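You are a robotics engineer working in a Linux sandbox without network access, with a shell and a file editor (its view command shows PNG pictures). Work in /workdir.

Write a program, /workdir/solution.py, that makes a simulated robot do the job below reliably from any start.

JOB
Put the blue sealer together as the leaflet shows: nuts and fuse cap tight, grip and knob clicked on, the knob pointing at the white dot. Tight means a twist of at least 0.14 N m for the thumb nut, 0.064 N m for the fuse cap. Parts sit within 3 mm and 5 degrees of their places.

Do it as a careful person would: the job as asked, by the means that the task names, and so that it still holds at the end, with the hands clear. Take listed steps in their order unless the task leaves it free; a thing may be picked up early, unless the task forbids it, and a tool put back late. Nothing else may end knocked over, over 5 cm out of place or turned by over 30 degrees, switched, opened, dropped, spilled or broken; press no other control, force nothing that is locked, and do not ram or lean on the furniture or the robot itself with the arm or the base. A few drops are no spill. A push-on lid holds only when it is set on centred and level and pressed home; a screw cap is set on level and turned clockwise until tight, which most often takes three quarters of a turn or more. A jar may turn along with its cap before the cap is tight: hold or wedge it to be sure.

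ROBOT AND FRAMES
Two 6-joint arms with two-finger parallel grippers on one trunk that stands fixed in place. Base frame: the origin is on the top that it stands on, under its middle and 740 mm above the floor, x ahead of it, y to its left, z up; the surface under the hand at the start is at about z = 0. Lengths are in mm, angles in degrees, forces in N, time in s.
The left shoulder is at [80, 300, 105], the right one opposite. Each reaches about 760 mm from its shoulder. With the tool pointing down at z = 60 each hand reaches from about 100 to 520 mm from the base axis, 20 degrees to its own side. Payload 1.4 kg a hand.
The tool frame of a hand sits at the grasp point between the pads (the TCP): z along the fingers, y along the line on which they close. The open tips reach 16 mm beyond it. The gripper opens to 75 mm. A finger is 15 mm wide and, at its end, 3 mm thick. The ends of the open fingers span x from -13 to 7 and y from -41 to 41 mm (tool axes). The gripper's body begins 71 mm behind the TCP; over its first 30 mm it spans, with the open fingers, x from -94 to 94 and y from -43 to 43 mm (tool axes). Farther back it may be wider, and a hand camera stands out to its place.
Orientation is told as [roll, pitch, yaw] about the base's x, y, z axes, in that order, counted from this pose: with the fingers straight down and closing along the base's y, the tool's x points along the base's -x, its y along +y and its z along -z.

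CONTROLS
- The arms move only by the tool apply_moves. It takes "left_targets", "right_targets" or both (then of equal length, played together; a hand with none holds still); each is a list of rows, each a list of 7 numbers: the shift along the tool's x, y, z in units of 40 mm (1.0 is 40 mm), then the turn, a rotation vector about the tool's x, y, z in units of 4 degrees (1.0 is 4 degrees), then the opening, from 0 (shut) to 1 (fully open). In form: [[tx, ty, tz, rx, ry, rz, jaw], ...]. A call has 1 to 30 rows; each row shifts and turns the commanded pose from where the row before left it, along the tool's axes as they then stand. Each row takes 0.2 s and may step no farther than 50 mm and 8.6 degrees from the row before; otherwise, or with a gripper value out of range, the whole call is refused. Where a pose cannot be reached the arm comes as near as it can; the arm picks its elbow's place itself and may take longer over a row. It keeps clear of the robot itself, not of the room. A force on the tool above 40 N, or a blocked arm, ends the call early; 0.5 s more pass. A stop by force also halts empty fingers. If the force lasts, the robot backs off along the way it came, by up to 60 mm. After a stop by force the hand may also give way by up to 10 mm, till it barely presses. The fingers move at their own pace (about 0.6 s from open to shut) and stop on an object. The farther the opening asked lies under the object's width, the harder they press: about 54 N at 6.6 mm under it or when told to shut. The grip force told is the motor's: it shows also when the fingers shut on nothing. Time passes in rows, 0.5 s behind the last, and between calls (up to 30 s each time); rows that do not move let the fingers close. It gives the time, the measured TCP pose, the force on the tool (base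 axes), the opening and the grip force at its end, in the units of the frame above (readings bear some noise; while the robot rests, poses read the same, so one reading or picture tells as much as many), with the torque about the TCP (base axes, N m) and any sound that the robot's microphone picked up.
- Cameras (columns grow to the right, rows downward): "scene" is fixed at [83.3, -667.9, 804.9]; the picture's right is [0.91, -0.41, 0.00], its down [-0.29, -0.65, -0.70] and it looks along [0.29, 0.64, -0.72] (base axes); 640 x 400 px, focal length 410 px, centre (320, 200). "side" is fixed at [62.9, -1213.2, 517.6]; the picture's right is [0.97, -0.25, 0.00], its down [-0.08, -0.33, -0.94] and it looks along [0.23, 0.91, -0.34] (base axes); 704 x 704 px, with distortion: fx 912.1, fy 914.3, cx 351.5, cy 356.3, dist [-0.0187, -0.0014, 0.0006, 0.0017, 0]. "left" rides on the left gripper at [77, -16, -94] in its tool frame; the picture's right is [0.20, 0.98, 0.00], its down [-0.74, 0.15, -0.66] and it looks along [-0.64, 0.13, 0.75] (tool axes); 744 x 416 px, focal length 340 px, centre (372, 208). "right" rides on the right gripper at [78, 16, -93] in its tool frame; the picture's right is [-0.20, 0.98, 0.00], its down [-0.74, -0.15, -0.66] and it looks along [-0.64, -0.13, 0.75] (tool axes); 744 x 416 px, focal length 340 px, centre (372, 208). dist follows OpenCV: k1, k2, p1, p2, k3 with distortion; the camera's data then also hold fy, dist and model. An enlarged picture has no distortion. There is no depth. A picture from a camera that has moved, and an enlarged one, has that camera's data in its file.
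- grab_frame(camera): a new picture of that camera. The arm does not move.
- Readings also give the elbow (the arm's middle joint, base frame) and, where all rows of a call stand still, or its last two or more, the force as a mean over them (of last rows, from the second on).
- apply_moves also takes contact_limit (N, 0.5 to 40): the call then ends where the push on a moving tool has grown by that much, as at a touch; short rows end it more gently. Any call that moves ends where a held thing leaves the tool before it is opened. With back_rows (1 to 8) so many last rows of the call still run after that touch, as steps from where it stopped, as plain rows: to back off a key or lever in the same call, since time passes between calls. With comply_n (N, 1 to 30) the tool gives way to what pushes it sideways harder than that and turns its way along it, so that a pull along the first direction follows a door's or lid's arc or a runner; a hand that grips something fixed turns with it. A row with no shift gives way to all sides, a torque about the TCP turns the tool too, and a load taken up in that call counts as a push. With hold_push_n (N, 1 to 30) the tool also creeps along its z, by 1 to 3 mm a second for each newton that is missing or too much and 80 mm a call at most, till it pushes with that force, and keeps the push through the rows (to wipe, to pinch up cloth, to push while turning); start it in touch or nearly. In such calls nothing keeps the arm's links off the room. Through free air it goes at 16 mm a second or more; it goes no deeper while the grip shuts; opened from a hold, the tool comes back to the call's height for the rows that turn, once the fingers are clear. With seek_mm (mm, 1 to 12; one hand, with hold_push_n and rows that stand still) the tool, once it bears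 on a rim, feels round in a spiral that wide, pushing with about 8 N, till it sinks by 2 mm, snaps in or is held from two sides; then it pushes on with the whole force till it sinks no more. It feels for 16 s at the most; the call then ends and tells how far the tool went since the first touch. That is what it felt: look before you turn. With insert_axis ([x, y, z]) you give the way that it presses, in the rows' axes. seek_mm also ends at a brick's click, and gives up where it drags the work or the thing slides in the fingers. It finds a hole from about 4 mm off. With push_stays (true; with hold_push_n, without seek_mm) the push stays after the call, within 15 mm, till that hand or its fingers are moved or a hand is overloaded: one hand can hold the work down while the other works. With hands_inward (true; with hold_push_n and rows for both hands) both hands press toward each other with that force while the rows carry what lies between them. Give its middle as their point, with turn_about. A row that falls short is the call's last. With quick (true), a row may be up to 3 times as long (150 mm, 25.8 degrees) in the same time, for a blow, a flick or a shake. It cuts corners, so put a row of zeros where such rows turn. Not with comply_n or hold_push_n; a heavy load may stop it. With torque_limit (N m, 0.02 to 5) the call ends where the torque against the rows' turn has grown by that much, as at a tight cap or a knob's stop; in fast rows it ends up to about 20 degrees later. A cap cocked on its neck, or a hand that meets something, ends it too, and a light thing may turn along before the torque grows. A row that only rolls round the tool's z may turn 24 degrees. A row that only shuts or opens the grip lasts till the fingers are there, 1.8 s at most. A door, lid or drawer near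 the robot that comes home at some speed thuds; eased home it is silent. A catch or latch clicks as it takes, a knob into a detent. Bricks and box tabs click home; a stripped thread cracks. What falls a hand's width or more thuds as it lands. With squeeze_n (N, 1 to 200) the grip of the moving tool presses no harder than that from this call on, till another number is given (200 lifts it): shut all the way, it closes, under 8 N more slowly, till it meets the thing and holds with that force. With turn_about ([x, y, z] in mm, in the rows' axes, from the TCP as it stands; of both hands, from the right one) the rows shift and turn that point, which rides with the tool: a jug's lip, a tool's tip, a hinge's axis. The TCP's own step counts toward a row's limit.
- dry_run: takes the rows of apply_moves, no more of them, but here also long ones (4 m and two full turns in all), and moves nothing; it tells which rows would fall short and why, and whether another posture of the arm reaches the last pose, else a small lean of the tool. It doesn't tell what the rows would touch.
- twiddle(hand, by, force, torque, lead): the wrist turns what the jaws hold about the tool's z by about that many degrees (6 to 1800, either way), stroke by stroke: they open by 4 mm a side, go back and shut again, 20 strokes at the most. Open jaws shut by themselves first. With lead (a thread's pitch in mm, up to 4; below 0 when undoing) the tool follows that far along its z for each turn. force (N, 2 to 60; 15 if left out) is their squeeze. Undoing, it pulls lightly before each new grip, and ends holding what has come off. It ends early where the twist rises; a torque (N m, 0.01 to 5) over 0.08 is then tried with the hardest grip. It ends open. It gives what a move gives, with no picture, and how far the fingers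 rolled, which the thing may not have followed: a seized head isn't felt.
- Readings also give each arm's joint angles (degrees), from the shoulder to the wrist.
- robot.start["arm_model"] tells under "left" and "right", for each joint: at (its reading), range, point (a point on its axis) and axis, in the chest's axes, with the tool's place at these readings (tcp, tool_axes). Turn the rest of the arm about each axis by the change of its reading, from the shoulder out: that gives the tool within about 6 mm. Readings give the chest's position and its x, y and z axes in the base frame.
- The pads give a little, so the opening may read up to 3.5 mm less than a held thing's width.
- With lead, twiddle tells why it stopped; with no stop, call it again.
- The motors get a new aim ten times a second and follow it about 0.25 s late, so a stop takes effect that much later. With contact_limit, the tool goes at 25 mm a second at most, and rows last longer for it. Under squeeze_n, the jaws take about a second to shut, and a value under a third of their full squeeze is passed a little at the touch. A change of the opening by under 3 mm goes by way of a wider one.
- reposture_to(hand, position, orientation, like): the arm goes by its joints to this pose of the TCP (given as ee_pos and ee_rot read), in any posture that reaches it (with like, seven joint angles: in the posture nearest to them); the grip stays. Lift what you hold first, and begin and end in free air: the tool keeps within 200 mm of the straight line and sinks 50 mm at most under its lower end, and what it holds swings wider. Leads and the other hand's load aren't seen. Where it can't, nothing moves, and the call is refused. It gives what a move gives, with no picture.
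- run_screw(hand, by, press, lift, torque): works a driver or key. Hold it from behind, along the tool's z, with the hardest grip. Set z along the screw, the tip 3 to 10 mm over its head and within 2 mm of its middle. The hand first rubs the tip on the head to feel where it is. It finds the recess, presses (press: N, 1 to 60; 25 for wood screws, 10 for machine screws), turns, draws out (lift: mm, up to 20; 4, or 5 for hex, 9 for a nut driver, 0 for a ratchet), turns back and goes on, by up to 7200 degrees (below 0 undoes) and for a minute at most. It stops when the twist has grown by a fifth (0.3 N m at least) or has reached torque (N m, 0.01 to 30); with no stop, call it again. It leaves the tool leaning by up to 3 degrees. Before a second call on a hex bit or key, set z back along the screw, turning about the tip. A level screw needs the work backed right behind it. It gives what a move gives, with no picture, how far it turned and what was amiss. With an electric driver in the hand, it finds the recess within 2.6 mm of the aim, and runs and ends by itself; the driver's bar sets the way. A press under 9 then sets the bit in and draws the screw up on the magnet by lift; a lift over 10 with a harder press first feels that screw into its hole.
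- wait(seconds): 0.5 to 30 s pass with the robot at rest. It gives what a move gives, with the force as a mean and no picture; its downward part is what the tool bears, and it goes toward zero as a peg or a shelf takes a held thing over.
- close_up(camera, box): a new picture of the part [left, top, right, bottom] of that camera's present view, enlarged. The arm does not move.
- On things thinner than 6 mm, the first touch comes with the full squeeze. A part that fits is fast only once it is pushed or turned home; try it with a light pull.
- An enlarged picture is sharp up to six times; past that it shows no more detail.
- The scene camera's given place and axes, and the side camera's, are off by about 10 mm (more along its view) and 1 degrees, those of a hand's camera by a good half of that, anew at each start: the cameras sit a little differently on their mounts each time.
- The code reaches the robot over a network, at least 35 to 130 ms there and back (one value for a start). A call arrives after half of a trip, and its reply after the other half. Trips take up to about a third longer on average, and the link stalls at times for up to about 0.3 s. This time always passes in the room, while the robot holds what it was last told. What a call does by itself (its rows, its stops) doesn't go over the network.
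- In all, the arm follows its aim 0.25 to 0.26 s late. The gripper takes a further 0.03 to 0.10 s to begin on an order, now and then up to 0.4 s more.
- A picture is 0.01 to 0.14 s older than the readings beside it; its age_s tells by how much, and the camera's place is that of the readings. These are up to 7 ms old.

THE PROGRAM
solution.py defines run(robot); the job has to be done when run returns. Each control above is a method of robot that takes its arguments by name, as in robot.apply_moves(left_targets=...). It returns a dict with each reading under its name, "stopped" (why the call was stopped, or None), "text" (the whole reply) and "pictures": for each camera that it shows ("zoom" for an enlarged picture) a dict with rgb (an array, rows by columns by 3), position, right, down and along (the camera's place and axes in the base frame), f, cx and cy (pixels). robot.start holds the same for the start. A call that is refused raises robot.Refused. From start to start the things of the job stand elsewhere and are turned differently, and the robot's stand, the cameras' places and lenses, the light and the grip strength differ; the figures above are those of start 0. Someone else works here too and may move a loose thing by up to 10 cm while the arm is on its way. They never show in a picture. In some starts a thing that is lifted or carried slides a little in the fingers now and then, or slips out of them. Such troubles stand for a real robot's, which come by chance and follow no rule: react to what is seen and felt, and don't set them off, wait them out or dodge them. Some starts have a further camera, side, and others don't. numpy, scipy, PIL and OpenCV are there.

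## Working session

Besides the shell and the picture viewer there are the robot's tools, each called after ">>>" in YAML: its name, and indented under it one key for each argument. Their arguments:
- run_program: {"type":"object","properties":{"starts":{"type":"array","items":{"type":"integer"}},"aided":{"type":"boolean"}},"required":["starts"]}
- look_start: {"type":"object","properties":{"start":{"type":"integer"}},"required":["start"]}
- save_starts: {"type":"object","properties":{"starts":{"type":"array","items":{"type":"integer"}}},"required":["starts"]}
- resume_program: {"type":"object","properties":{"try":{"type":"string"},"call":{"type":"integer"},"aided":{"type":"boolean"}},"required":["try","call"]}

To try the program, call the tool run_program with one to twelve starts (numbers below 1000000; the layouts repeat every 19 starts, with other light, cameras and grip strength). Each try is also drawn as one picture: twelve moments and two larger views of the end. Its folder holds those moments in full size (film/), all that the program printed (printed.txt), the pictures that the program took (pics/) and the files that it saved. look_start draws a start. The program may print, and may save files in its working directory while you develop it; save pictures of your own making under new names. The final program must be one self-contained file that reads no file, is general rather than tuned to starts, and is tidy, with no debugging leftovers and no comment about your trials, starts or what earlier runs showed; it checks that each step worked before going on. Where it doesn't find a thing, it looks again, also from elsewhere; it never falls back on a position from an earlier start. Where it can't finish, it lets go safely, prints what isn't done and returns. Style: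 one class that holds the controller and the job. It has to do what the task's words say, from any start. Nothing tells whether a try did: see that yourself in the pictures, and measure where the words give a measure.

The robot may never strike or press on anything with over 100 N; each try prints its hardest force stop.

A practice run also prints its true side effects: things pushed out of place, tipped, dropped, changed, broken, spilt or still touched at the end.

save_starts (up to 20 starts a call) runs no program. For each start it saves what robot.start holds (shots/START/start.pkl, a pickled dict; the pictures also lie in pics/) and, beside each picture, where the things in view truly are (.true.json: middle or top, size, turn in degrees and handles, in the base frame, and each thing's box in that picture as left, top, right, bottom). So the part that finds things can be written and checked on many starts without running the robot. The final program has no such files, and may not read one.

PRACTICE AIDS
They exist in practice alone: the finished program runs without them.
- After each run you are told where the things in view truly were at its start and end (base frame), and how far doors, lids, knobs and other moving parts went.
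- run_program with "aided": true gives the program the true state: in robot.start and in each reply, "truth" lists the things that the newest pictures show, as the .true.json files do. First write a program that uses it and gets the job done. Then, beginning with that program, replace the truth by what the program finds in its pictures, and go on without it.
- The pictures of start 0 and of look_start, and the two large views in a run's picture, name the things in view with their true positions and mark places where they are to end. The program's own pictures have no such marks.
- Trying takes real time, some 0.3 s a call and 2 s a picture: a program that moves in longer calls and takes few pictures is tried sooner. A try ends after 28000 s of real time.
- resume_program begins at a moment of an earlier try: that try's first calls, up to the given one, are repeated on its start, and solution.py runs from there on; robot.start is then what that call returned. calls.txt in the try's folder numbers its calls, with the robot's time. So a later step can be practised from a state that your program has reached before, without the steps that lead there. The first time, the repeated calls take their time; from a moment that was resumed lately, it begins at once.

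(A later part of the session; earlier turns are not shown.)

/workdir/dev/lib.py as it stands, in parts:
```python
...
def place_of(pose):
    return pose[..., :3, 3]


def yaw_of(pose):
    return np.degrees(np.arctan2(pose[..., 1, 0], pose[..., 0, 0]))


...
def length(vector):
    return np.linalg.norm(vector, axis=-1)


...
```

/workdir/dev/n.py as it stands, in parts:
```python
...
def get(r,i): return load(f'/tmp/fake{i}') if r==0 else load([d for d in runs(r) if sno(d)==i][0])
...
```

```bash
cd /workdir/dev; export OMP_NUM_THREADS=1; python - <<'E'
from n import *
for st in (58,63,69):
  D=get(28,st);print(st)
  for n in D['notes']:
    if n[2]=='plan': pl=n
    if n[2]=='table': tb=n
    if n[2]=='before': bf=n
    if n[2] in('setback','drag') and 'strip' in n[3]: print('   ',n[0],n[2],n[3][-30:])
    if n[2]=='gripped' and n[3]=='clamp strip':
        def tr(k):
            T=[t for t in D['log'][k-1][2].get('truth') or [] if t['name']=='clamp strip'];t=min(T,key=lambda t:length(t['centre']-place_of(bf[7])),default=None);return t and (np.int32(t['centre']).tolist(),t['yaw'])
        print(n[0],pl[4][0],f'c{pl[5]:.0f} cos{pl[8]:.2f}',pl[9],f'score{bf[4]:.2f}',place_of(bf[7]),round(yaw_of(bf[7])),tr(bf[0]),tr(n[0]),'t',tb[3] and round(tb[3],1),'w',n[4],n[5][:3])
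E
python - <<'E' | cut -c1-150
from n import *
for st in (58,63,69,85,68):
  D=get(28,st)
  for i,n in enumerate(D['notes']):
    if n[2]=='setback' and ('fingers lost' in n[3] or 'seat' in n[3]):
        print(st,n[0],n[3][9:]);j=max(k for k in range(i) if D['notes'][k][2]=='strokes')
        for m in D['notes'][j:i]:
            if m[2]=='strokes': print('  ',m[3:])
            if m[2]=='inspect': print('   insp',round(m[4],2),m[5][:3],[t['centre'][2] for t in D['log'][m[0]-1][2]['truth'] if t['name']==m[3] and length(t['centre']-place_of(m[7]))<25])
        S=[m for m in D['notes'][j:i] if m[2]=='stroke'];print('   ',len(S),[(m[5],m[6].round(1).tolist()) for m in S[-2:]]);h=D['notes'][j][3];print('   w',D['log'][n[0]-1][2][h+'_grip_width'],[D['log'][k][2][h+'_ee_pos'][2] for k in range(n[0]-6,n[0]) if h+'_ee_pos' in D['log'][k][2]])
E
```

```text
58
570 l c4 cos0.98 False score0.74 [129.5 -60.    1.4] 38 ([130, -61, 4], -142.0) ([130, -61, 4], -142.0) t 0.8 w 19.3 [1.  1.1 0.6]
    614 drag clamp strip
    634 setback mp strip is not where it was')
    644 drag clamp strip
    669 setback ot get round the clamp strip')
701 r c14 cos0.86 True score0.44 [ 588.9 -163.6    1.3] -36 ([586, -164, 4], 144.0) ([586, -164, 4], 144.0) t 3.0 w 0.1 [-4.7  1.3 -2.9]
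    701 setback e clamp strip was not caught')
    727 drag clamp strip
870 r c15 cos0.87 True score0.44 [ 589.8 -164.     0.2] -36 ([586, -164, 4], 144.0) ([585, -173, 4], 159.0) t 3.0 w 18.6 [-2.3  0.1 -0.1]
894 l c4 cos1.00 False score0.32 [130.9  60.4   0. ] -74 ([99, 91, 4], -72.0) ([99, 91, 4], -72.0) t 6.3 w 0.2 [0.2 0.4 1.1]
    894 setback e clamp strip was not caught')
    920 drag clamp strip
960 l c5 cos1.00 False score0.74 [120.7  69.9   0.4] -72 ([120, 69, 4], -72.0) ([121, 69, 4], -72.0) t -1.6 w 19.0 [-0.1  0.3 -0.3]
63
587 r c5 cos0.98 False score0.87 [ 214.1 -341.6    2.2] -2 ([218, -341, 4], 178.0) ([218, -341, 4], 178.0) t 0.2 w 18.7 [0.7 0.2 0.4]
633 r c5 cos0.98 False score0.57 [ 594.5 -258.2    0.9] -54 ([592, -256, 4], -54.0) ([590, -257, 4], -54.0) t 6.4 w 0.0 [-0.5 -1.5 -2.5]
    633 setback e clamp strip was not caught')
664 r c5 cos0.98 False score0.64 [ 595.  -259.6    0.9] -54 ([590, -257, 4], -54.0) ([589, -258, 4], -54.0) t 6.1 w 0.0 [-0.4 -1.5 -1.7]
    664 setback e clamp strip was not caught')
804 r c10 cos0.94 False score0.58 [ 558.9 -216.3   -0. ] -54 ([589, -258, 4], -54.0) ([589, -258, 4], -54.0) t None w 0.1 [-3.7  3.2 -2.1]
    804 setback e clamp strip was not caught')
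    909 drag clamp strip
    909 setback clamp strip can't be reached")
1020 r c6 cos0.94 False score0.88 [ 588.8 -260.9    0.8] -54 ([589, -258, 4], -54.0) ([588, -258, 4], -53.0) t -0.9 w 18.5 [ 0.6 -1.3  2.4]
69
550 l c4 cos0.98 False score0.84 [439.2 -26.6   0. ] -103 ([437, -24, 4], 77.0) ([438, -24, 4], 77.0) t 1.8 w 18.9 [ 0.6 -0.2  1.5]
617 l c5 cos0.98 False score0.74 [ 415.5 -141.9    0.3] -177 ([416, -139, 4], -177.0) ([418, -138, 4], -178.0) t 10.5 w 0.0 [ 2.   0.2 -3.1]
    617 setback e clamp strip was not caught')
635 r c6 cos1.00 False score0.81 [ 416.2 -137.8    0.3] 2 ([418, -137, 4], -178.0) ([418, -138, 4], -178.0) t -3.4 w 18.7 [-0.1 -0.6 -1.2]
655 l c3 cos1.00 False score0.86 [187.8 -77.3   1.7] -98 ([187, -76, 4], -98.0) ([187, -76, 4], -98.0) t 1.0 w 19.4 [0.  0.8 1.2]
    657 setback slipped out of the left hand')
680 l c3 cos1.00 False score0.77 [184.5 -76.    0.2] -99 ([184, -74, 4], -99.0) ([184, -73, 4], -99.0) t 0.8 w 19.3 [-0.3 -0.1  0.7]
58 1133 the fingers lost the thumb nut')
   ('left', 31, array([4.8, 4.8]))
   insp 0.87 [-0.1  0.   5. ] [73.0]
    11 [(21.3, [0.5, -0.9, 12.5]), (20.6, [-0.6, -0.4, 11.7])]
   w 0.0 [94.9, 94.6, 94.8, 96.2, 91.7, 91.8]
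63 1200 the fingers lost the thumb nut')
   ('right', 13, array([20.3, 20.2]))
   insp 0.96 [-0.1 -0.   5.1] [73.0]
    0 []
   w 0.5 [112.1, 101.7, 109.5, 99.1, 104.5, 104.1]
63 1433 the fingers lost the thumb nut')
   ('right', 30, array([10.5,  9. ]))
   insp 0.93 [-0.1 -0.   5.1] [73.0]
    11 [(20.5, [1.7, 1.4, 11.3]), (0.0, [-3.8, -12.4, 11.4])]
   w 0.3 [95.2, 92.4, 93.6, 93.7, 96.6, 98.5]
63 1687 the fuse cap is not down on its seat')
   ('left', 32, array([4.9, 4.9]))
   insp 0.57 [-0.1 -0.   1.7] [79.0]
   insp 0.32 [-0.  -0.1 -3.7] [77.0]
    4 [(18.6, [-2.2, 3.8, 15.1]), (19.4, [-0.5, 2.6, 13.6])]Traceback (most recent call last):
  File "<stdin>", line 10, in <module>
KeyError: 'left_grip_width'
```

```bash
cd /workdir/src; wc -l *.py; cat g_handle.py
```

```text
   181 a_geometry.py
   357 b_vision.py
   305 c_models.py
   537 d_job.py
   282 e_find.py
   151 f_plan.py
   343 g_handle.py
   351 h_fit.py
  2507 total

    # -------- handling

    def surroundings(self, kind, pose, margin):
        return apply(pose, grid(*np.transpose([kind.low - margin, kind.high + margin])))

    def open_for(self, hand, posture, openings, enough, without=()):
        """Chooses the widest of some openings that leaves the hand room enough in a posture, else the roomiest."""
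        openings = np.minimum(openings, FULL_OPENING)
        self.jaw[hand] = openings[self.clearance(hand, [posture] * len(openings), openings, (), without).clip(None, enough).argmax()]

    def approach(self, hand, part, pose, grasp):
        """Brings the open hand in front of a part, or above it where there is no room in front."""
        tools = shift(z=np.array([0, 10, 22])) @ pose @ part.kind.grasps[grasp] @ shift(z=np.array([-45, -30, -15]))
        postures = np.array([self.posture(hand, tool) for tool in tools])
        posture = postures[self.clearance(hand, postures, part.kind.widths[grasp] + 8, (), [part]).clip(None, 3).argmax()]
        self.open_for(hand, posture, part.kind.widths[grasp] + np.arange(40, 7, -8), 8)
        self.go(hand, posture)

    def enclose(self, hand, part, pose, grasp):
        """Brings the open fingers round a part."""
        kind, tool = part.kind, pose @ part.kind.grasps[grasp]
        self.open_for(hand, self.posture(hand, tool), kind.widths[grasp] + np.arange(14, 5, -2), 3, [part])
        tips, back = apply(kind.grasps[grasp], TIP * UP)[0], -kind.grasps[grasp][:3, Z]
        deep = np.clip((np.where(back > 0, kind.high - tips, tips - kind.low) / abs(back).clip(1e-3)).min() + 4, 7, 22)
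        self.glide(hand, tool @ shift(z=-deep - 10), pace=8)
        self.arrive(hand, tool @ shift(z=-deep), 1.3)
        self.glide(hand, tool, pace=2.5)

    def feel_table(self, hand):
        """The table's height beside a part that the fingers are round, as their tips feel it, if they can get there."""
        tool, tips = self.tool(hand), grid((-4.7, 3.8), (self.jaw[hand] / 2 + 1) * np.array([-1, 1]), [TIP])
        height = apply(tool, tips)[:, Z].min()
        if height > 13 or self.clearance(hand, self.posture(hand, shift(z=2 - height) @ tool), self.jaw[hand])[0] < 0.3:
            return None
        self.glide(hand, shift(z=-height - 7) @ tool, pace=2.5)
        return apply(self.tool(hand), tips)[:, Z].min()

    def clasp(self, hand, part, pose, grasp):
        """Shuts the fingers on a part and checks that they have it."""
        kind, tool = part.kind, pose @ part.kind.grasps[grasp]
        if length(place_of(tool) - place_of(self.tool(hand))) > 8:
            self.refused[hand].append(self.posture(hand, tool))
            raise Setback(f"the fingers did not get round the {kind.name}")
        self.grip(hand, 0, squeeze_n=kind.squeeze)
        self.note("gripped", kind.name, self.opening(hand), step_between(tool, self.tool(hand)))
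        if not max(kind.widths[grasp] - 3, 1) < self.opening(hand) < kind.widths[grasp] + 4:
            self.mistakes.append((kind, apply(pose, kind.middle)[0]))
            if part.pose is not None:
                part.lose(fallen=not kind.long)
            raise Setback(f"the {kind.name} was not caught")
        part.pose, part.grasp, part.in_hand = None, grasp, between_pads(inverse(self.tool(hand)) @ pose, kind.squared[grasp])
        self.load[hand] = part

    def take(self, hand, part, pose, grasp):
        """Takes hold of a part where it lies."""
        kind, part.pose = part.kind, pose
        self.park(OTHER[hand])
        self.approach(hand, part, pose, grasp)
        view = self.look(hand, self.surroundings(kind, pose, 14))
        if in_sight(*self.screened([view], [part]), apply(pose, kind.balls[:, :3])).any():
            pose, score = self.refind(view, part, [7, 18])
            self.note("before", kind.name, score, step_between(part.pose, pose), view.n, pose)
            if score < (0.12 if kind in (FUSE, ELEMENT) else 0.25) - 0.03 * self.setbacks:
                raise Setback(f"the {kind.name} is not where it was")
            part.pose = pose
        self.enclose(hand, part, pose, grasp)
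        bottom = extent(kind.bodies, pose)[0][Z]
        table = self.feel_table(hand) if bottom < 4 else None
        self.note("table", table, bottom)
        if table is not None:
            sight = place_of(view.camera) - part.middle()
            pose = shift(*sight * (min(table, 6) - bottom) / sight[Z]) @ pose
            self.enclose(hand, part, pose, grasp)
        self.clasp(hand, part, pose, grasp)

    def lift(self, hand):
        """Lifts the load, unless it turns out to be something that is fast."""
        part, start = self.load[hand], self.tool(hand)
        self.glide(hand, shift(z=16) @ start)
        self.note("lifted", (self.tool(hand) - start)[Z, 3])
        if (self.tool(hand) - start)[Z, 3] < 6:
            self.glide(hand, start)
            self.let_go(hand)
            self.mistakes += [(part.kind, part.middle())] * 2
            part.lose()
            raise Setback(f"what was taken for the {part.kind.name} is fast")
        self.glide(hand, shift(z=26) @ self.tool(hand), pace=10)

    def hand_over(self, hand, passing):
        """Passes a hand's load to the other hand."""
        taker, part = OTHER[hand], self.load[hand]
        self.go(hand, passing.posture)
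        self.approach(taker, part, self.tool(hand) @ part.in_hand @ passing.turned, passing.second)
        tool = self.tool(hand)
        points = np.vstack([self.surroundings(part.kind, tool @ part.in_hand, 12), apply(tool, grid((-30, 10), (-30, 30), [-20]))])
        mine, theirs = ([self.look(who), self.look(who, points)] for who in (hand, taker))
        bodies = hand_bodies(self.opening(hand)) + placed(part.kind.bodies, part.in_hand, True)
        bare = [altered(view, blockers=view.blockers[:2]) for view in theirs]
        seen = search(bare[:1], bodies, tool, grid(*[spaced(12, 1.5)] * 3, [0], [0], [0]), 2.5)[0]
        seen, score = fit(bare, bodies, tool, (6, 6, 6, 1, 1, 1), 8, seen)
        self.note("passing", part.kind.name, score, step_between(tool, seen), [v.n for v in mine + theirs], tool, seen, part.in_hand, self.opening(hand))
        for view in theirs:
            view.camera = tool @ inverse(seen) @ view.camera
        self.sight_load(hand, mine + theirs)
        pose = seen @ part.in_hand @ passing.turned
        self.enclose(taker, part, pose, passing.second)
        self.clasp(taker, part, pose, passing.second)
        self.load[hand] = None
        self.back_off(hand)
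        self.park(hand)

    def sight_base(self, hand, points):
        """A whole picture, one enlarged round some points, and the base's pose as they show it."""
        views = [self.look(hand), self.look(hand, points)]
        loads = [(part.kind.bodies, self.tool(holder) @ part.in_hand, 2.0) for holder, part in self.load.items() if part is not None]
        seen = [altered(view, blockers=view.blockers + loads) for view in self.screened(views, (), BASE)]
        guess, slack = levelled(self.base, BASE_HEIGHT), (12, 12, 5, 0.8, 0.8, 3)
        pose = search(seen[:1], self.sealer, self.base, steps_round(self.base, seen[0], spaced(12, 1), spaced(4, 4), yaw=spaced(3, 1.5)), 1.5)[0]
        pose = fit(seen[:1], self.sealer, guess, slack, 6, pose)[0]
        pose, score = fit(seen, self.sealer, guess, slack, 5, pose)
        self.note("base", score, step_between(guess, pose), views[0].n, pose)
        self.base_lost = score < 0.4
        if self.base_lost:
            raise Setback("the base was not made out")
        return views, pose

    def observe(self, hand, points, watched=True):
        """Pictures of work on the base from the working hand and from the other, brought into line by the base."""
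        views, self.base = self.sight_base(hand, points)
        if watched:
            more, base = self.sight_base(OTHER[hand], points)
            for view in more:
                view.camera = self.base @ inverse(base) @ view.camera
            views += more
        for view in views:
            view.blockers = view.blockers + [(self.sealer, self.base, -0.5)]
        return views

    def watch(self, hand, kind, pose, crossing=(), unlike=()):
        """Sends a hand to where its camera sees a part and the base, from above or `crossing` some directions."""
        part = apply(pose, grid(np.linspace(kind.low[X], kind.high[X], 5), [0], np.linspace(kind.low[Z] + 2, kind.high[Z], 3)))
        points, self.jaw[hand] = np.vstack([part, apply(self.base, BASE_TOP)]), FULL_OPENING
        for share in (0.25, 0.8):
            worth = np.repeat([0.7, share], [len(part), len(BASE_TOP)])
            joints, quality = self.vantage(hand, points, (200, 400) if len(crossing) else (170, 260), worth, unlike, crossing)
            if np.count_nonzero(quality[len(part):]) > 4:
                break
        self.go(hand, joints)

    def watch_load(self, hand, unlike=()):
        """Sends the other hand to where it sees a hand's load from aside."""
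        part, tool = self.load[hand], self.tool(hand)
        self.watch(OTHER[hand], part.kind, tool @ part.in_hand, tool[:3, (X, Z)].T, unlike)

    def gather(self, kind, pose):
        """Sends both hands to look at a place on the base, and tells the one that looks from above."""
        hand = self.nearest(place_of(pose))
        self.park(OTHER[hand])
        self.watch(hand, kind, pose)
        self.watch(OTHER[hand], kind, pose, [unit(place_of(self.tool(hand) @ self.mount[hand]) - place_of(pose))])
        return hand

    def sight_load(self, hand, views):
        """Brings up to date how a part sits in the hand, if the pictures leave no doubt. Tells how well they show it."""
        part, tool = self.load[hand], self.tool(hand)
        kind, guess = part.kind, tool @ between_pads(part.in_hand, part.kind.squared[part.grasp])
        pose, trust = sight_held([coarsened(view, guess) for view in views], kind, tool, guess)
        self.note("load", kind.name, trust, step_between(tool @ PINCH, pose @ inverse(guess) @ tool @ PINCH), [v.n for v in views], pose, self.base, [agreement(coarsened(v, guess), kind.bodies, pose, 1.2) for v in views[1::2]])
        if not kind.long:
            trust -= np.interp(length(apply(pose, kind.middle) - apply(guess, kind.middle))[0], [3, 10], [0, 0.15])
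        if trust > TRUSTED:
            part.in_hand = inverse(tool) @ pose
        return trust

    def tool_for(self, hand, goal, lift):
        """The tool's pose that holds its load `lift` short of a goal on the base."""
        part = self.load[hand]
        return self.base @ shift(*lift * part.kind.way) @ goal @ inverse(part.in_hand)

    def misses(self, kind, pose, goal):
        """How far a part's ends are from their places at most: along the way that it comes, and across it."""
        gaps = apply(inverse(self.base) @ pose, kind.ends) - apply(goal, kind.ends)
        askew = 0.6 * abs(yaw_of(inverse(self.base @ goal) @ pose)) if kind is KNOB else 0
        return (gaps @ kind.way).max(), max(length(np.cross(gaps, kind.way)).max(), askew)

    def at_place(self, kind, middle, goal):
        """Whether a part with its middle there is in its place, or partly so."""
        gap = apply(inverse(self.base), middle)[0] - apply(goal, kind.middle)[0]
        return gap @ kind.way < kind.entry + 2 and length(np.cross(gap, kind.way)) < 7

    def held_misses(self, hand, goal):
        part = self.load[hand]
        return self.misses(part.kind, self.tool(hand) @ part.in_hand, goal)

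    def measure(self, hand, goal):
        """Looks at the base and at the load, unless that is deep in its place, and tells how it misses its goal."""
        part = self.load[hand]
        kind, sunk = part.kind, part.kind.entry - self.held_misses(hand, goal)[0]
        points = np.vstack([self.surroundings(kind, pose, 8) for pose in (self.base @ goal, self.tool(hand) @ part.in_hand)])
        if kind in (FUSE, CAP, PIN, GRIP) and sunk > 6 - 2 * (kind is GRIP):
            self.observe(hand, points, False)
        else:
            tried = []
            while self.sight_load(hand, self.observe(hand, points)) < TRUSTED - 0.04 * self.setbacks and sunk < 1:
                tried.append(self.joints(OTHER[hand]))
                if len(tried) > 2:
                    part.fallen = True
                    raise Setback(f"the {kind.name} does not sit in the fingers as it should")
                self.watch_load(hand, tried)
        self.note("misses", *self.held_misses(hand, goal), step_between(self.base @ goal, self.tool(hand) @ part.in_hand))
        return self.held_misses(hand, goal)

    def inspect(self, hand, part, goal, watched=True):
        """Looks where a part is that should be at its goal, and tells how far short of it."""
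        kind, place = part.kind, self.base @ goal
        self.grip(hand, FULL_OPENING)
        views = self.observe(hand, self.surroundings(kind, place, 14), watched)
        place, loose = self.base @ goal, watched and kind not in (FUSE, PIN)
        lift, x, y, yaw = grid(np.arange(-2, kind.entry + 2), spaced(4 * loose * (not kind.long), 1), spaced(4 * loose, 1),
                               spaced(600 / kind.high[X] * kind.long * loose, 70 / kind.high[X])).T
        trials = [self.base @ shift(*np.outer(lift, kind.way).T) @ goal @ shift(x, y) @ turn(Z, yaw) @ inverse(place),
                  place @ shift(spaced(12 * kind.long * loose, 0.7)) @ inverse(place)]
        slack = (3, 3, 4, 2 - 1.5 * kind.long, 2, 4) if loose else (*0.3 + 4 * abs(kind.way @ goal[:3, :3]), 0.3, 0.3, 0.3)
        part.pose, score = sight_moved(views, kind, place, trials, slack)
        self.note("inspect", kind.name, score, step_between(place, part.pose), [v.n for v in views], part.pose, self.base, [agreement(coarsened(v, place), kind.bodies, part.pose, 1.2) for v in views[1::2]])
        if score < 0.35:
            part.lose()
            return np.inf
        return self.misses(kind, part.pose, goal)[0]

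    def back_off(self, hand):
        """Opens the fingers a little and draws them back."""
        self.grip(hand, self.opening(hand) + 9)
        self.glide(hand, self.tool(hand) @ shift(z=-14), pace=3)
        self.glide(hand, self.tool(hand) @ shift(z=-28), pace=10)

    def let_go(self, hand):
        part, self.load[hand] = self.load[hand], None
        part.pose, part.in_hand = self.tool(hand) @ part.in_hand, None
        self.back_off(hand)

    def set_down(self, hand, pose):
        """Lets the load go on the table."""
        part = self.load[hand]
        tool = pose @ inverse(part.in_hand)
        self.go(hand, self.posture(hand, shift(z=28) @ tool))
        self.glide(hand, shift(z=-3) @ tool)
        self.let_go(hand)
        part.pose, part.fallen = pose, part.fallen or pose[Z, :3] @ part.kind.rests[0][Z, :3] < 0.99

    def put_away(self, hand):
        """Sets the load down wherever that is easy, upright if it can be."""
        part = self.load[hand]
        self.park(OTHER[hand])
        kind, hanging = part.kind, DOWN @ part.in_hand
        hanging = shift(z=max(-extent(kind.bodies, hanging)[0][Z], TIP + 2)) @ hanging
        for rest in kind.rests[:1] + [released for released, *_ in kind.stopovers[1:]] + kind.rests[1:] + [hanging]:
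            poses = (self.free_spots(part, rest) @ rest)[:, None] @ kind.turns
            far = length(place_of(poses) - place_of(self.tool(hand))) / 300
            costs = self.rate(hand, poses @ inverse(part.in_hand), far, self.opening(hand) + 9, np.outer([1.5, 28], UP), part)
            if np.isfinite(costs).any():
                return self.set_down(hand, poses[np.unravel_index(costs.argmin(), costs.shape)])
        raise Setback(f"there is no place for the {kind.name}")

    def rub(self, part, spots, moves):
        """Brings the shut fingertips down to the handiest of some spots on or beside a part, and through moves from there."""
        yaw, tilt, lean = grid(np.arange(0, 360, 30), spaced(50, 10), spaced(45, 15)).T
        tools = shift(*spots.T)[:, None] @ turn(Z, yaw) @ turn(Y, tilt) @ turn(X, lean) @ DOWN @ shift(z=-TIP)
        on_top = moves[0][Z] < -5
        lifts = np.array([0 * UP, moves[-1] * (1, 1, 0) * on_top, 22 * UP]) + 3 * UP
        costs = {hand: self.rate(hand, tools, np.arange(len(spots))[:, None] / 2, 0, lifts, part if on_top else None) for hand in SIDES}
        hand = min(SIDES, key=lambda hand: costs[hand].min())
        if not np.isfinite(costs[hand]).any():
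            raise Setback(f"the {part.kind.name} can't be reached")
        tool = tools[np.unravel_index(costs[hand].argmin(), costs[hand].shape)]
        self.park(OTHER[hand])
        self.jaw[hand] = FULL_OPENING / 2
        self.go(hand, self.posture(hand, shift(z=25) @ tool @ shift(z=-20)))
        before, on_base, points = part.pose, inverse(self.base) @ part.pose, self.surroundings(part.kind, part.pose, 14)
        if part.middle()[Z] > BASE_HEIGHT:
            self.observe(hand, points, False)
            part.pose = self.base @ on_base
        else:
            part.pose = self.refind(self.look(hand, points), part, [7, 18])[0]
        tool = part.pose @ inverse(before) @ tool
        self.note("rub", part.kind.name, hand, costs[hand].min(), -tool[2, 2], step_between(before, part.pose))
        self.jaw[hand] = 0
        self.glide(hand, shift(z=22) @ tool, pace=8)
        self.arrive(hand, shift(z=15) @ tool, 1.3)
        self.glide(hand, *shift(*np.transpose(moves)) @ tool, pace=2.5)
        self.note("rubbed", step_between(tool, self.tool(hand)), np.array(self.reply[hand + "_wrist_force"]))
        self.glide(hand, self.tool(hand) if on_top else tool)
        self.glide(hand, shift(z=30) @ self.tool(hand), pace=6)

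    def drag(self, part):
        """Slides a part that is hard to take toward where there is more room and the reach is shorter."""
        kind, (far, angle) = part.kind, grid([55, 95], np.arange(16) * np.pi / 8).T
        moves = np.c_[far * np.cos(angle), far * np.sin(angle), 0 * far]
        points = apply(part.pose, kind.balls[:, :3]) + np.multiply.outer([0.2, 0.45, 0.7, 1], moves)[:, :, None]
        room = self.gaps(points, 0, [part], floor=False).min(2).clip(None, 50).sum(0)
        reach = np.min([abs(length(part.middle() + moves - place_of(root)) - 300).clip(130) for root in self.roots.values()], 0)
        behind = (150 - (part.middle() + moves)[:, X]).clip(0)
        move = moves[(room - (reach + behind) / 2 - far / 8 + self.random.random(len(far)) * 8 * self.setbacks).argmax()]
        body = kind.bodies[0]
        spots = apply(part.pose, body.middle + np.outer([0, -0.3, 0.3, -0.6, 0.6][:1 + 4 * kind.long], body.half * AHEAD))
        spots[:, Z] = extent(kind.bodies if kind is PIN else [body], part.pose)[1][Z]
        self.note("drag", kind.name, part.middle(), move)
        self.rub(part, spots, np.array([0 * move, move]) - 10 * UP)
        part.pose = shift(*move) @ part.pose
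        part.lose(fallen=not kind.long)

    def fetch(self, kind, goal, part=None):
        """Gets a part into a hand in a grasp that suits its goal. Tells the hand and how the part is to be turned there."""
        for attempt in range(7):
            parts = self.locate(kind) if part is None or part.pose is None else [part]
            parts = [part for part in parts if part.middle()[Z] > BASE_HEIGHT / 2] or parts
            plan = self.plan(parts, goal)
            part = parts[0] if plan is None else plan.part
            there = part.clicked or self.at_place(kind, part.middle(), goal)
            if not there:
                if not self.examine(part, self.nearest(part.middle()) if plan is None else plan.hand):
                    continue
                plan = self.plan([part], goal)
            draggable = kind.long and extent(kind.bodies, part.pose)[0][Z] < 4 and attempt < 2
            if plan is None or draggable and plan.cost > (12, 7.5, np.inf)[self.setbacks % 3]:
                self.drag(part)
                continue
            self.note("plan", kind.name, plan.hand, plan.cost, plan.final, plan.passing is not None, -(plan.start @ kind.grasps[plan.grasp])[2, 2], kind.rough[plan.grasp])
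            hand, end = plan.hand, inverse(self.base) @ plan.end
            self.take(hand, part, plan.start, plan.grasp)
            if not (there and plan.final):
                self.lift(hand)
            if plan.passing is not None:
                self.hand_over(hand, plan.passing)
                hand = OTHER[hand]
            if plan.final:
                return hand, end
            if plan.passing is None:
                self.set_down(hand, plan.end)
            else:
                self.put_away(hand)
        raise Setback(f"the {kind.name} could not be taken in a way that suits its place")
```

```bash
cd /workdir/src; cat e_find.py
```

```text
    # -------- finding things

    def screened(self, views, without=(), model=None):
        """The views, with all known things but some counted as blocking the sight."""
        things = [(bodies[bodies is BOARD:2], pose, 2.0) for bodies, pose in self.things(without) if bodies[0] is not (model or [None])[0]]
        return [altered(view, blockers=view.blockers + things) for view in views]

    def find_leaflet(self, views):
        found = []
        for y in (-100, 0, 100):
            foot = shift(self.base[0, 3] + 110, self.base[1, 3] + y)
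            x, y, yaw = grid(spaced(96, 12), spaced(60, 12), spaced(9, 3)).T
            steps = step_between(foot @ LEANING, shift(x, y) @ foot @ turn(Z, yaw) @ LEANING)
            found.append(search(views, LEAFLET[:1], foot @ LEANING, steps, 6))
        pose, score = fit(views, LEAFLET[:1], max(found, key=lambda result: result[1])[0], (9, 9, 3, 0.2, 0.2, 3), 14)
        return pose if score > 0.45 else None

    def find_wall(self, views):
        """How far to the left the table ends at the wall, or None."""
        first = self.base[1, 3] + 200
        flats = flattened(views, ((60, 660), (first, first + 400)), 0, 2)
        lines = -sum(edge_field(logs, TINTS["any"], 1) * share for logs, share in flats).real.mean(1)
        return first + 2 * np.argmax(lines > 0.9 * lines.max()) if lines.max() > 0.25 else None

    def spot(self, views, bodies, rest, period, area):
        """The poses and scores of what looks like a model that rests on the table, the best first."""
        radius = length(corners_of(bodies)[:, :2]).max()
        guesses = [guess for guess, _ in scan(views, bodies, rest, area, period, 6 if radius > 90 else 30)]
        if period == 360 and radius > 90:
            guesses += [guess @ turn(Z, 180) for guess in guesses]
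        yaws = spaced(300 / radius * (radius > 30), 150 / radius)
        x, y, yaw = grid(spaced(7.5, 1.5), spaced(7.5, 1.5), yaws).T
        steps = step_between(rest, shift(x, y) @ turn(Z, yaw) @ rest)

        def mean(sightings):
            scores = sorted(score for score, _, _ in sightings)[-2:]
            return np.mean(scores) * (0.8 + 0.1 * len(scores)) if scores else 0

        def sighting(view, guess):
            guess = pointed(view, guess) if bodies is KNOB.bodies and guess[Z, Z] > 0.9 else guess
            pose = fit([view], bodies, guess, (3, 3, 0.3, 0.3, 0.3, 4), 3, axes=SAME)[0]
            return likeness(view, bodies, pose), pose, view

        found = [[(*search([view], bodies, guess, steps, 1.1)[::-1], view) for view in best_views(views, bodies, guess, 3)] for guess in guesses]
        found = [[sighting(view, guess) for _, guess, view in sightings] for sightings in sorted(found, key=mean)[-12:] if sightings]
        return [(max(sightings, key=lambda seen: seen[0])[1], mean(sightings)) for sightings in sorted(found, key=mean)[::-1]]

    @property
    def board(self):
        return next((pose for bodies, pose in self.fixtures if bodies is BOARD), None)

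    def work_area(self):
        return np.array([(15, self.limits[1, 0] - 20), (self.base[1, 3] - 480, self.limits[1, 1])])

    def doubts(self, kind, pose):
        """How often a close look has shown no such part at this place."""
        return sum(other is kind and length(apply(pose, kind.middle)[0] - place) < 15 for other, place in self.mistakes)

    def familiar(self, kind, pose):
        """How much a place looked like a part even before anything was moved, though none was found there."""
        if any(other is kind and length(apply(pose, kind.middle)[0] - place) < 25 + kind.high[X] for other, place in self.first_places):
            return 0
        views = best_views(self.survey_views, kind.bodies, pose, 2)
        return max([0.25] + [self.refind(view, Part(kind, pose), [7])[1] for view in views]) - 0.25

    def fitted_at(self, kind, pose):
        """Whether a like part has been fitted at about this place."""
        middle = apply(inverse(self.base) @ pose, kind.middle)[0]
        return any(other is kind and length(middle - apply(goal, kind.middle)[0]) < 22 for other, goal in self.fitted())

    def vacant(self, kind, pose):
        """Whether a part could lie there. The element's middle, the fuse's foot and the cover's inside may be taken up."""
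        probes = kind.balls[[0, -1] if kind is ELEMENT else [-1] if kind is FUSE else slice(None), :3] + 7 * UP * (kind is COVER)
        return self.gaps(apply(pose, probes), 0, floor=False).min() > (-2 if self.first_places else 2) and not self.fitted_at(kind, pose)

    def finds_of(self, views, kind, area, fallen=False, moved=False):
        """What looks like a part that may have `fallen` onto other things, and that may be known to have `moved`."""
        seen, levels = self.screened(views), [(0, area)]
        if self.board is not None and (fallen or kind in (PIN, ELEMENT, FUSE)):
            levels.append((14 if kind is ELEMENT else 8, np.transpose(extent(BOARD, self.board))[:2]))
        if fallen:
            levels += [(level, np.transpose(extent(BASE, self.base))[:2] + [-margin, margin])
                       for level, margin in [(BASE_HEIGHT, 15), (BASE_HEIGHT + 14, 15)] + [(BASE_HEIGHT / 2, 70)] * kind.long]
        found = [result for rest in kind.rests[:None if fallen else 1] for level, where in levels
                 for result in self.spot(seen, kind.bodies, shift(z=level) @ rest, kind.period if abs(rest[Z, Z]) > 0.9 else 360, where)]

        def doubt(pose):
            next_door = np.interp(self.base[Y, 3] - pose[Y, 3], [415, 455], [0, 0.2])
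            return 0.15 * min(self.doubts(kind, pose), 2) + next_door + (self.familiar(kind, pose) if moved else 0)

        return [Find(kind, pose, apply(pose, kind.middle)[0], score, doubt(pose), fallen, score > 0.85)
                for pose, score in found if score > 0.3 and self.vacant(kind, pose)]

    def allot(self, finds, parts, least):
        """Gives some parts the most promising finds and tells which. The cap comes late, for the pin's head looks like it."""
        pairs = []
        for part in parts:
            part.pose, part.score = None, 0.0
        for find in sorted(finds, key=lambda find: 0.25 * (find.kind is CAP) - find.promise()):
            part = next((part for part in parts if part.kind is find.kind and part.pose is None), None)
            if part is not None and find.score > 0.3 and find.promise() > least and self.vacant(find.kind, find.pose):
                part.pose, part.score, part.fallen = find.pose, find.score, find.fallen
                pairs.append((part, find))
        return pairs

    def sift(self, finds, parts, least):
        """Gives some parts the best finds, after a close look at those that leave a doubt."""
        for _ in range(3 * len(parts)):
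            fresh = [find for find in finds if find.checked or not any(other.settles(find) for other in finds)]
            doubtful = [(part, find) for part, find in self.allot(fresh, parts, least) if not find.checked]
            if not doubtful:
                break
            part, find = min(doubtful, key=lambda pair: pair[1].place[Y])
            first, find.score, find.checked = find.score, 0.0, True
            with suppress(Setback):
                find.pose, score = self.look_closely(part, self.nearest(find.place))
                find.score = score + max(first - score, 0) / 3
            self.note("checked", find.kind.name, first, find.score, find.doubt, find.place, apply(find.pose, find.kind.middle)[0])
        for _, find in self.allot([find for find in finds if find.checked], parts, least):
            self.note(find.kind.name, find.place, find.score, find.pose[Z, :3])

    def look_round(self, hand, cells, unseen):
        """Takes a picture of those cells of the table that have been seen least."""
        self.park(OTHER[hand])
        self.go(hand, self.vantage(hand, cells, (260, 400), unseen + 1e-6)[0])
        return self.look(hand)

    def coverage(self, views, cells):
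        """For each cell of the table, how much is left to be seen of it (1: all)."""
        unseen = 1.0 * (self.gaps(cells + 25 * UP, 0, self.parts, floor=False) > 0)
        for view in self.screened(views, self.parts):
            sight = place_of(view.camera) - cells
            seen = np.min([in_sight(view, cells + corner) for corner in grid([-15, 15], [-15, 15], [12])], 0)
            unseen *= 1 - 0.8 * seen * ((unit(sight)[:, 2] - 0.4) / 0.4).clip(0, 1) * (400 / length(sight)).clip(0, 1) ** 2
        return unseen

    def sweep(self, views, area, count):
        """Adds pictures of a part of the table, about `count` with each hand."""
        cells = grid(*(np.arange(low + 20, high - 10, 25) for low, high in area), [0])
        cells[(self.gaps(cells + 25 * UP, 0, self.parts, floor=False) < 0) & (length(cells - place_of(self.base)) < 185), Z] = BASE_HEIGHT
        for hand in sorted(SIDES, key=lambda hand: abs(self.joints(hand) - PARKED).max() < 8):
            mine = cells[:, 1] * SIDES[hand] > -60
            for _ in range(round(2 * count * mine.mean())):
                views.append(self.look_round(hand, cells[mine], self.coverage(views, cells[mine]) ** 2))

    def find_room(self, views):
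        """Finds the leaflet, the wall and the board."""
        self.fixtures, self.limits[:, 1] = [], (-600, max(self.limits[1, 1], self.base[1, 3] + 300))
        for _ in range(4):
            leaflet, wall = self.find_leaflet(self.screened(views)), self.find_wall(self.screened(views))
            if leaflet is not None and wall is not None:
                break
            self.sweep(views, self.work_area() + [(0, 0), (300, 150)], 1)
        else:
            raise Setback("the leaflet or the wall was not found")
        self.fixtures.append((LEAFLET, leaflet))
        self.limits[1, :2] = leaflet[0, 3] + 200, wall
        for count in (4, 2, 2):
            self.sweep(views, self.work_area(), count)
            boards = self.spot(self.screened(views), BOARD, SAME, 360, self.work_area())
            if boards and boards[0][1] > 0.38:
                self.fixtures.append((BOARD, boards[0][0]))
                break

    def survey(self):
        """Finds what stands in the room, and the parts. The fuse stands in a socket of the board."""
        views, finds, loose = self.survey_views, [], [part for part in self.parts if part.kind is not FUSE]
        self.allot([], loose, 0)
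        self.find_room(views)
        self.limits[0, Z] = 40
        for count in (0, 2, 2):
            unsure = {part.kind.name: part.kind for part in loose if part.score < 0.6}
            if not unsure:
                break
            self.allot([], loose, 0)
            self.sweep(views, self.work_area(), count)
            for kind in unsure.values():
                finds += self.finds_of(views, kind, self.work_area())
            self.sift(finds, loose, 0.45)
            self.recalibrate(views)
        if self.board is not None:
            next(part for part in self.parts if part.kind is FUSE).pose = self.board @ shift(-60, -30, 8)
        self.limits[0, Z] = 0
        self.first_places = [(part.kind, part.middle()) for part in self.parts if part.pose is not None]

    def refind(self, view, part, reaches):
        """The pose of a part that lies near where it was, and how well the picture shows it. While that is poor,
        the search goes on with the next of its `reaches`."""
        kind, best = part.kind, (part.pose, -np.inf)
        view, = self.screened([view], [part])
        pixel = fineness(view, part.pose)
        for reach in reaches:
            pose = part.pose
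            for size in (reach / 6, reach / 18):
                shifts, turns = grid(spaced(6.1 * size, size), spaced(6.1 * size, size), [0]), np.outer(spaced(4.1 * size * kind.long, size), UP)
                pose = jostled([view], kind, pose, 0.6 * size * pixel, shifts, turns)[0]
            pose = pointed(view, pose) if kind is KNOB and pose[Z, Z] > 0.9 else pose
            pose = fit([view], kind.bodies, pose, (3, 3, 0.3, 0.4, 0.4, 4), max(4, 1.2 * pixel), axes=SAME)[0]
            score = likeness(view, kind.bodies, pose)
            best = (pose, score) if score > best[1] + 0.15 else best
            if best[1] > 0.65:
                break
        return best

    def look_closely(self, part, hand):
        """The pose of a part and how well a close look shows it. If it has fallen, it is also seen from aside,
        and it has to lie on something, not in it."""
        kind = part.kind
        points = apply(part.pose, grid(*np.linspace(kind.low - 6, kind.high + 6, 3).T))
        framed = points + (25 if part.fallen else 12) * unit(points - points.mean(0))
        self.park(OTHER[hand])
        self.jaw[hand] = FULL_OPENING
        self.go(hand, self.vantage(hand, points, (190, 270))[0])
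        views = [self.look(hand, framed)]
        if part.fallen:
            self.go(hand, self.vantage(hand, points, (190, 300), crossing=[unit(place_of(views[0].camera) - part.middle())])[0])
            views.append(self.look(hand, framed))
            self.note("guess", kind.name, part.pose, [v.n for v in views], self.base)
            part.pose, score = identify(self.screened(views, [part]), kind, part.pose)
            balls = apply(part.pose, kind.balls[:, :3])
            if self.gaps(balls, kind.balls[:, 3], [part]).min() > 10 or distance_to(BASE[:2], apply(inverse(self.base), balls)).min() < -3:
                score /= 2
        else:
            part.pose, score = self.refind(views[0], part, [12, 24])
        if kind is LEVER and part.pose[Z, Z] > 0.9 and score > 0.25:
            part.pose = part.pose @ turn(Z, 0 if self.heading(part, hand, views[0], framed) > 0 else 180)
            part.pose, score = self.refind(views[0], part, [7])
        self.note("examined", kind.name, [score], [v.n for v in views], part.pose, part.middle(), part.pose[Z, :3])
        return part.pose, score

    def heading(self, part, hand, view, points):
        """How much better the pressure arm's peg and lug show as it is thought to lie than the other way round.
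        While that leaves a doubt, it is looked at from elsewhere."""
        marks = [altered(body, tint=None) for body in LEVER.bodies[:3]] + LEVER.bodies[3:]
        steps, margin, tried = grid(spaced(6, 0.5), spaced(1.5, 0.5), [0], [0], [0], [0]), 0, []
        while True:
            pose = self.refind(view, part, [7])[0]
            margin += np.subtract(*(search(self.screened([view], [part]), marks, pose @ turn(Z, yaw), steps, 0.45 * fineness(view, pose))[1]
                                    for yaw in (0, 180)))
            tried.append(self.joints(hand))
            self.note("heading", margin)
            if abs(margin) > 0.25 or len(tried) > 2:
                return margin
            self.go(hand, self.vantage(hand, points, (220, 340), unlike=tried)[0])
            view = self.look(hand, points)

    def examine(self, part, hand):
        """Makes sure that a part is where it is thought to be, and of how it lies."""
        kind, expected, (pose, score) = part.kind, part.middle(), self.look_closely(part, hand)
        least = 0.35 if not part.fallen else 0.32 if length(part.middle() - expected) < 7 else 0.42
        in_socket = kind is FUSE and not part.fallen and self.setbacks < 2
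        if in_socket or score > min(least, 0.7 * part.score) and not self.fitted_at(kind, pose):
            part.false_finds = 0
            return True
        self.mistakes.append((kind, part.middle()))
        part.false_finds += 1
        part.lose(fallen=part.false_finds > 1)
        return False

    def locate(self, kind):
        """The loose parts of a kind. One that is missing is looked for where it was lost and, if need be, everywhere."""
        parts, views, finds = [part for part in self.parts if part.kind is kind], [], []
        stages = ((130, 0.6), (160, 0.52), (250, 0.45), (900, 0.42), (900, 0.33), (900, 0.1))
        for reach, least in stages[max(part.false_finds for part in parts) % 4:]:
            missing = [part for part in parts if part.pose is None]
            lost = [part for part in missing if part.lost_at is not None]
            if len(missing) < len(parts) and (reach > 250 or not lost):
                break
            area = self.work_area()
            if lost:
                area = (lost[0].lost_at[:2].clip(*area.T) + [[-reach], [reach]]).clip(*area.T).T
            self.jaw = dict.fromkeys(SIDES, FULL_OPENING)
            self.sweep(views, area, 1 + reach // 250)
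            moved = any(reach <= 250 or part.grasp is not None for part in lost)
            finds += self.finds_of(views, kind, area, any(part.fallen for part in missing), moved)
            self.sift(finds, missing, least)
            for part in lost:
                part.fallen |= part.pose is None
        if all(part.pose is None for part in parts):
            raise Setback(f"the {kind.name} was not found")
        return [part for part in parts if part.pose is not None]
```

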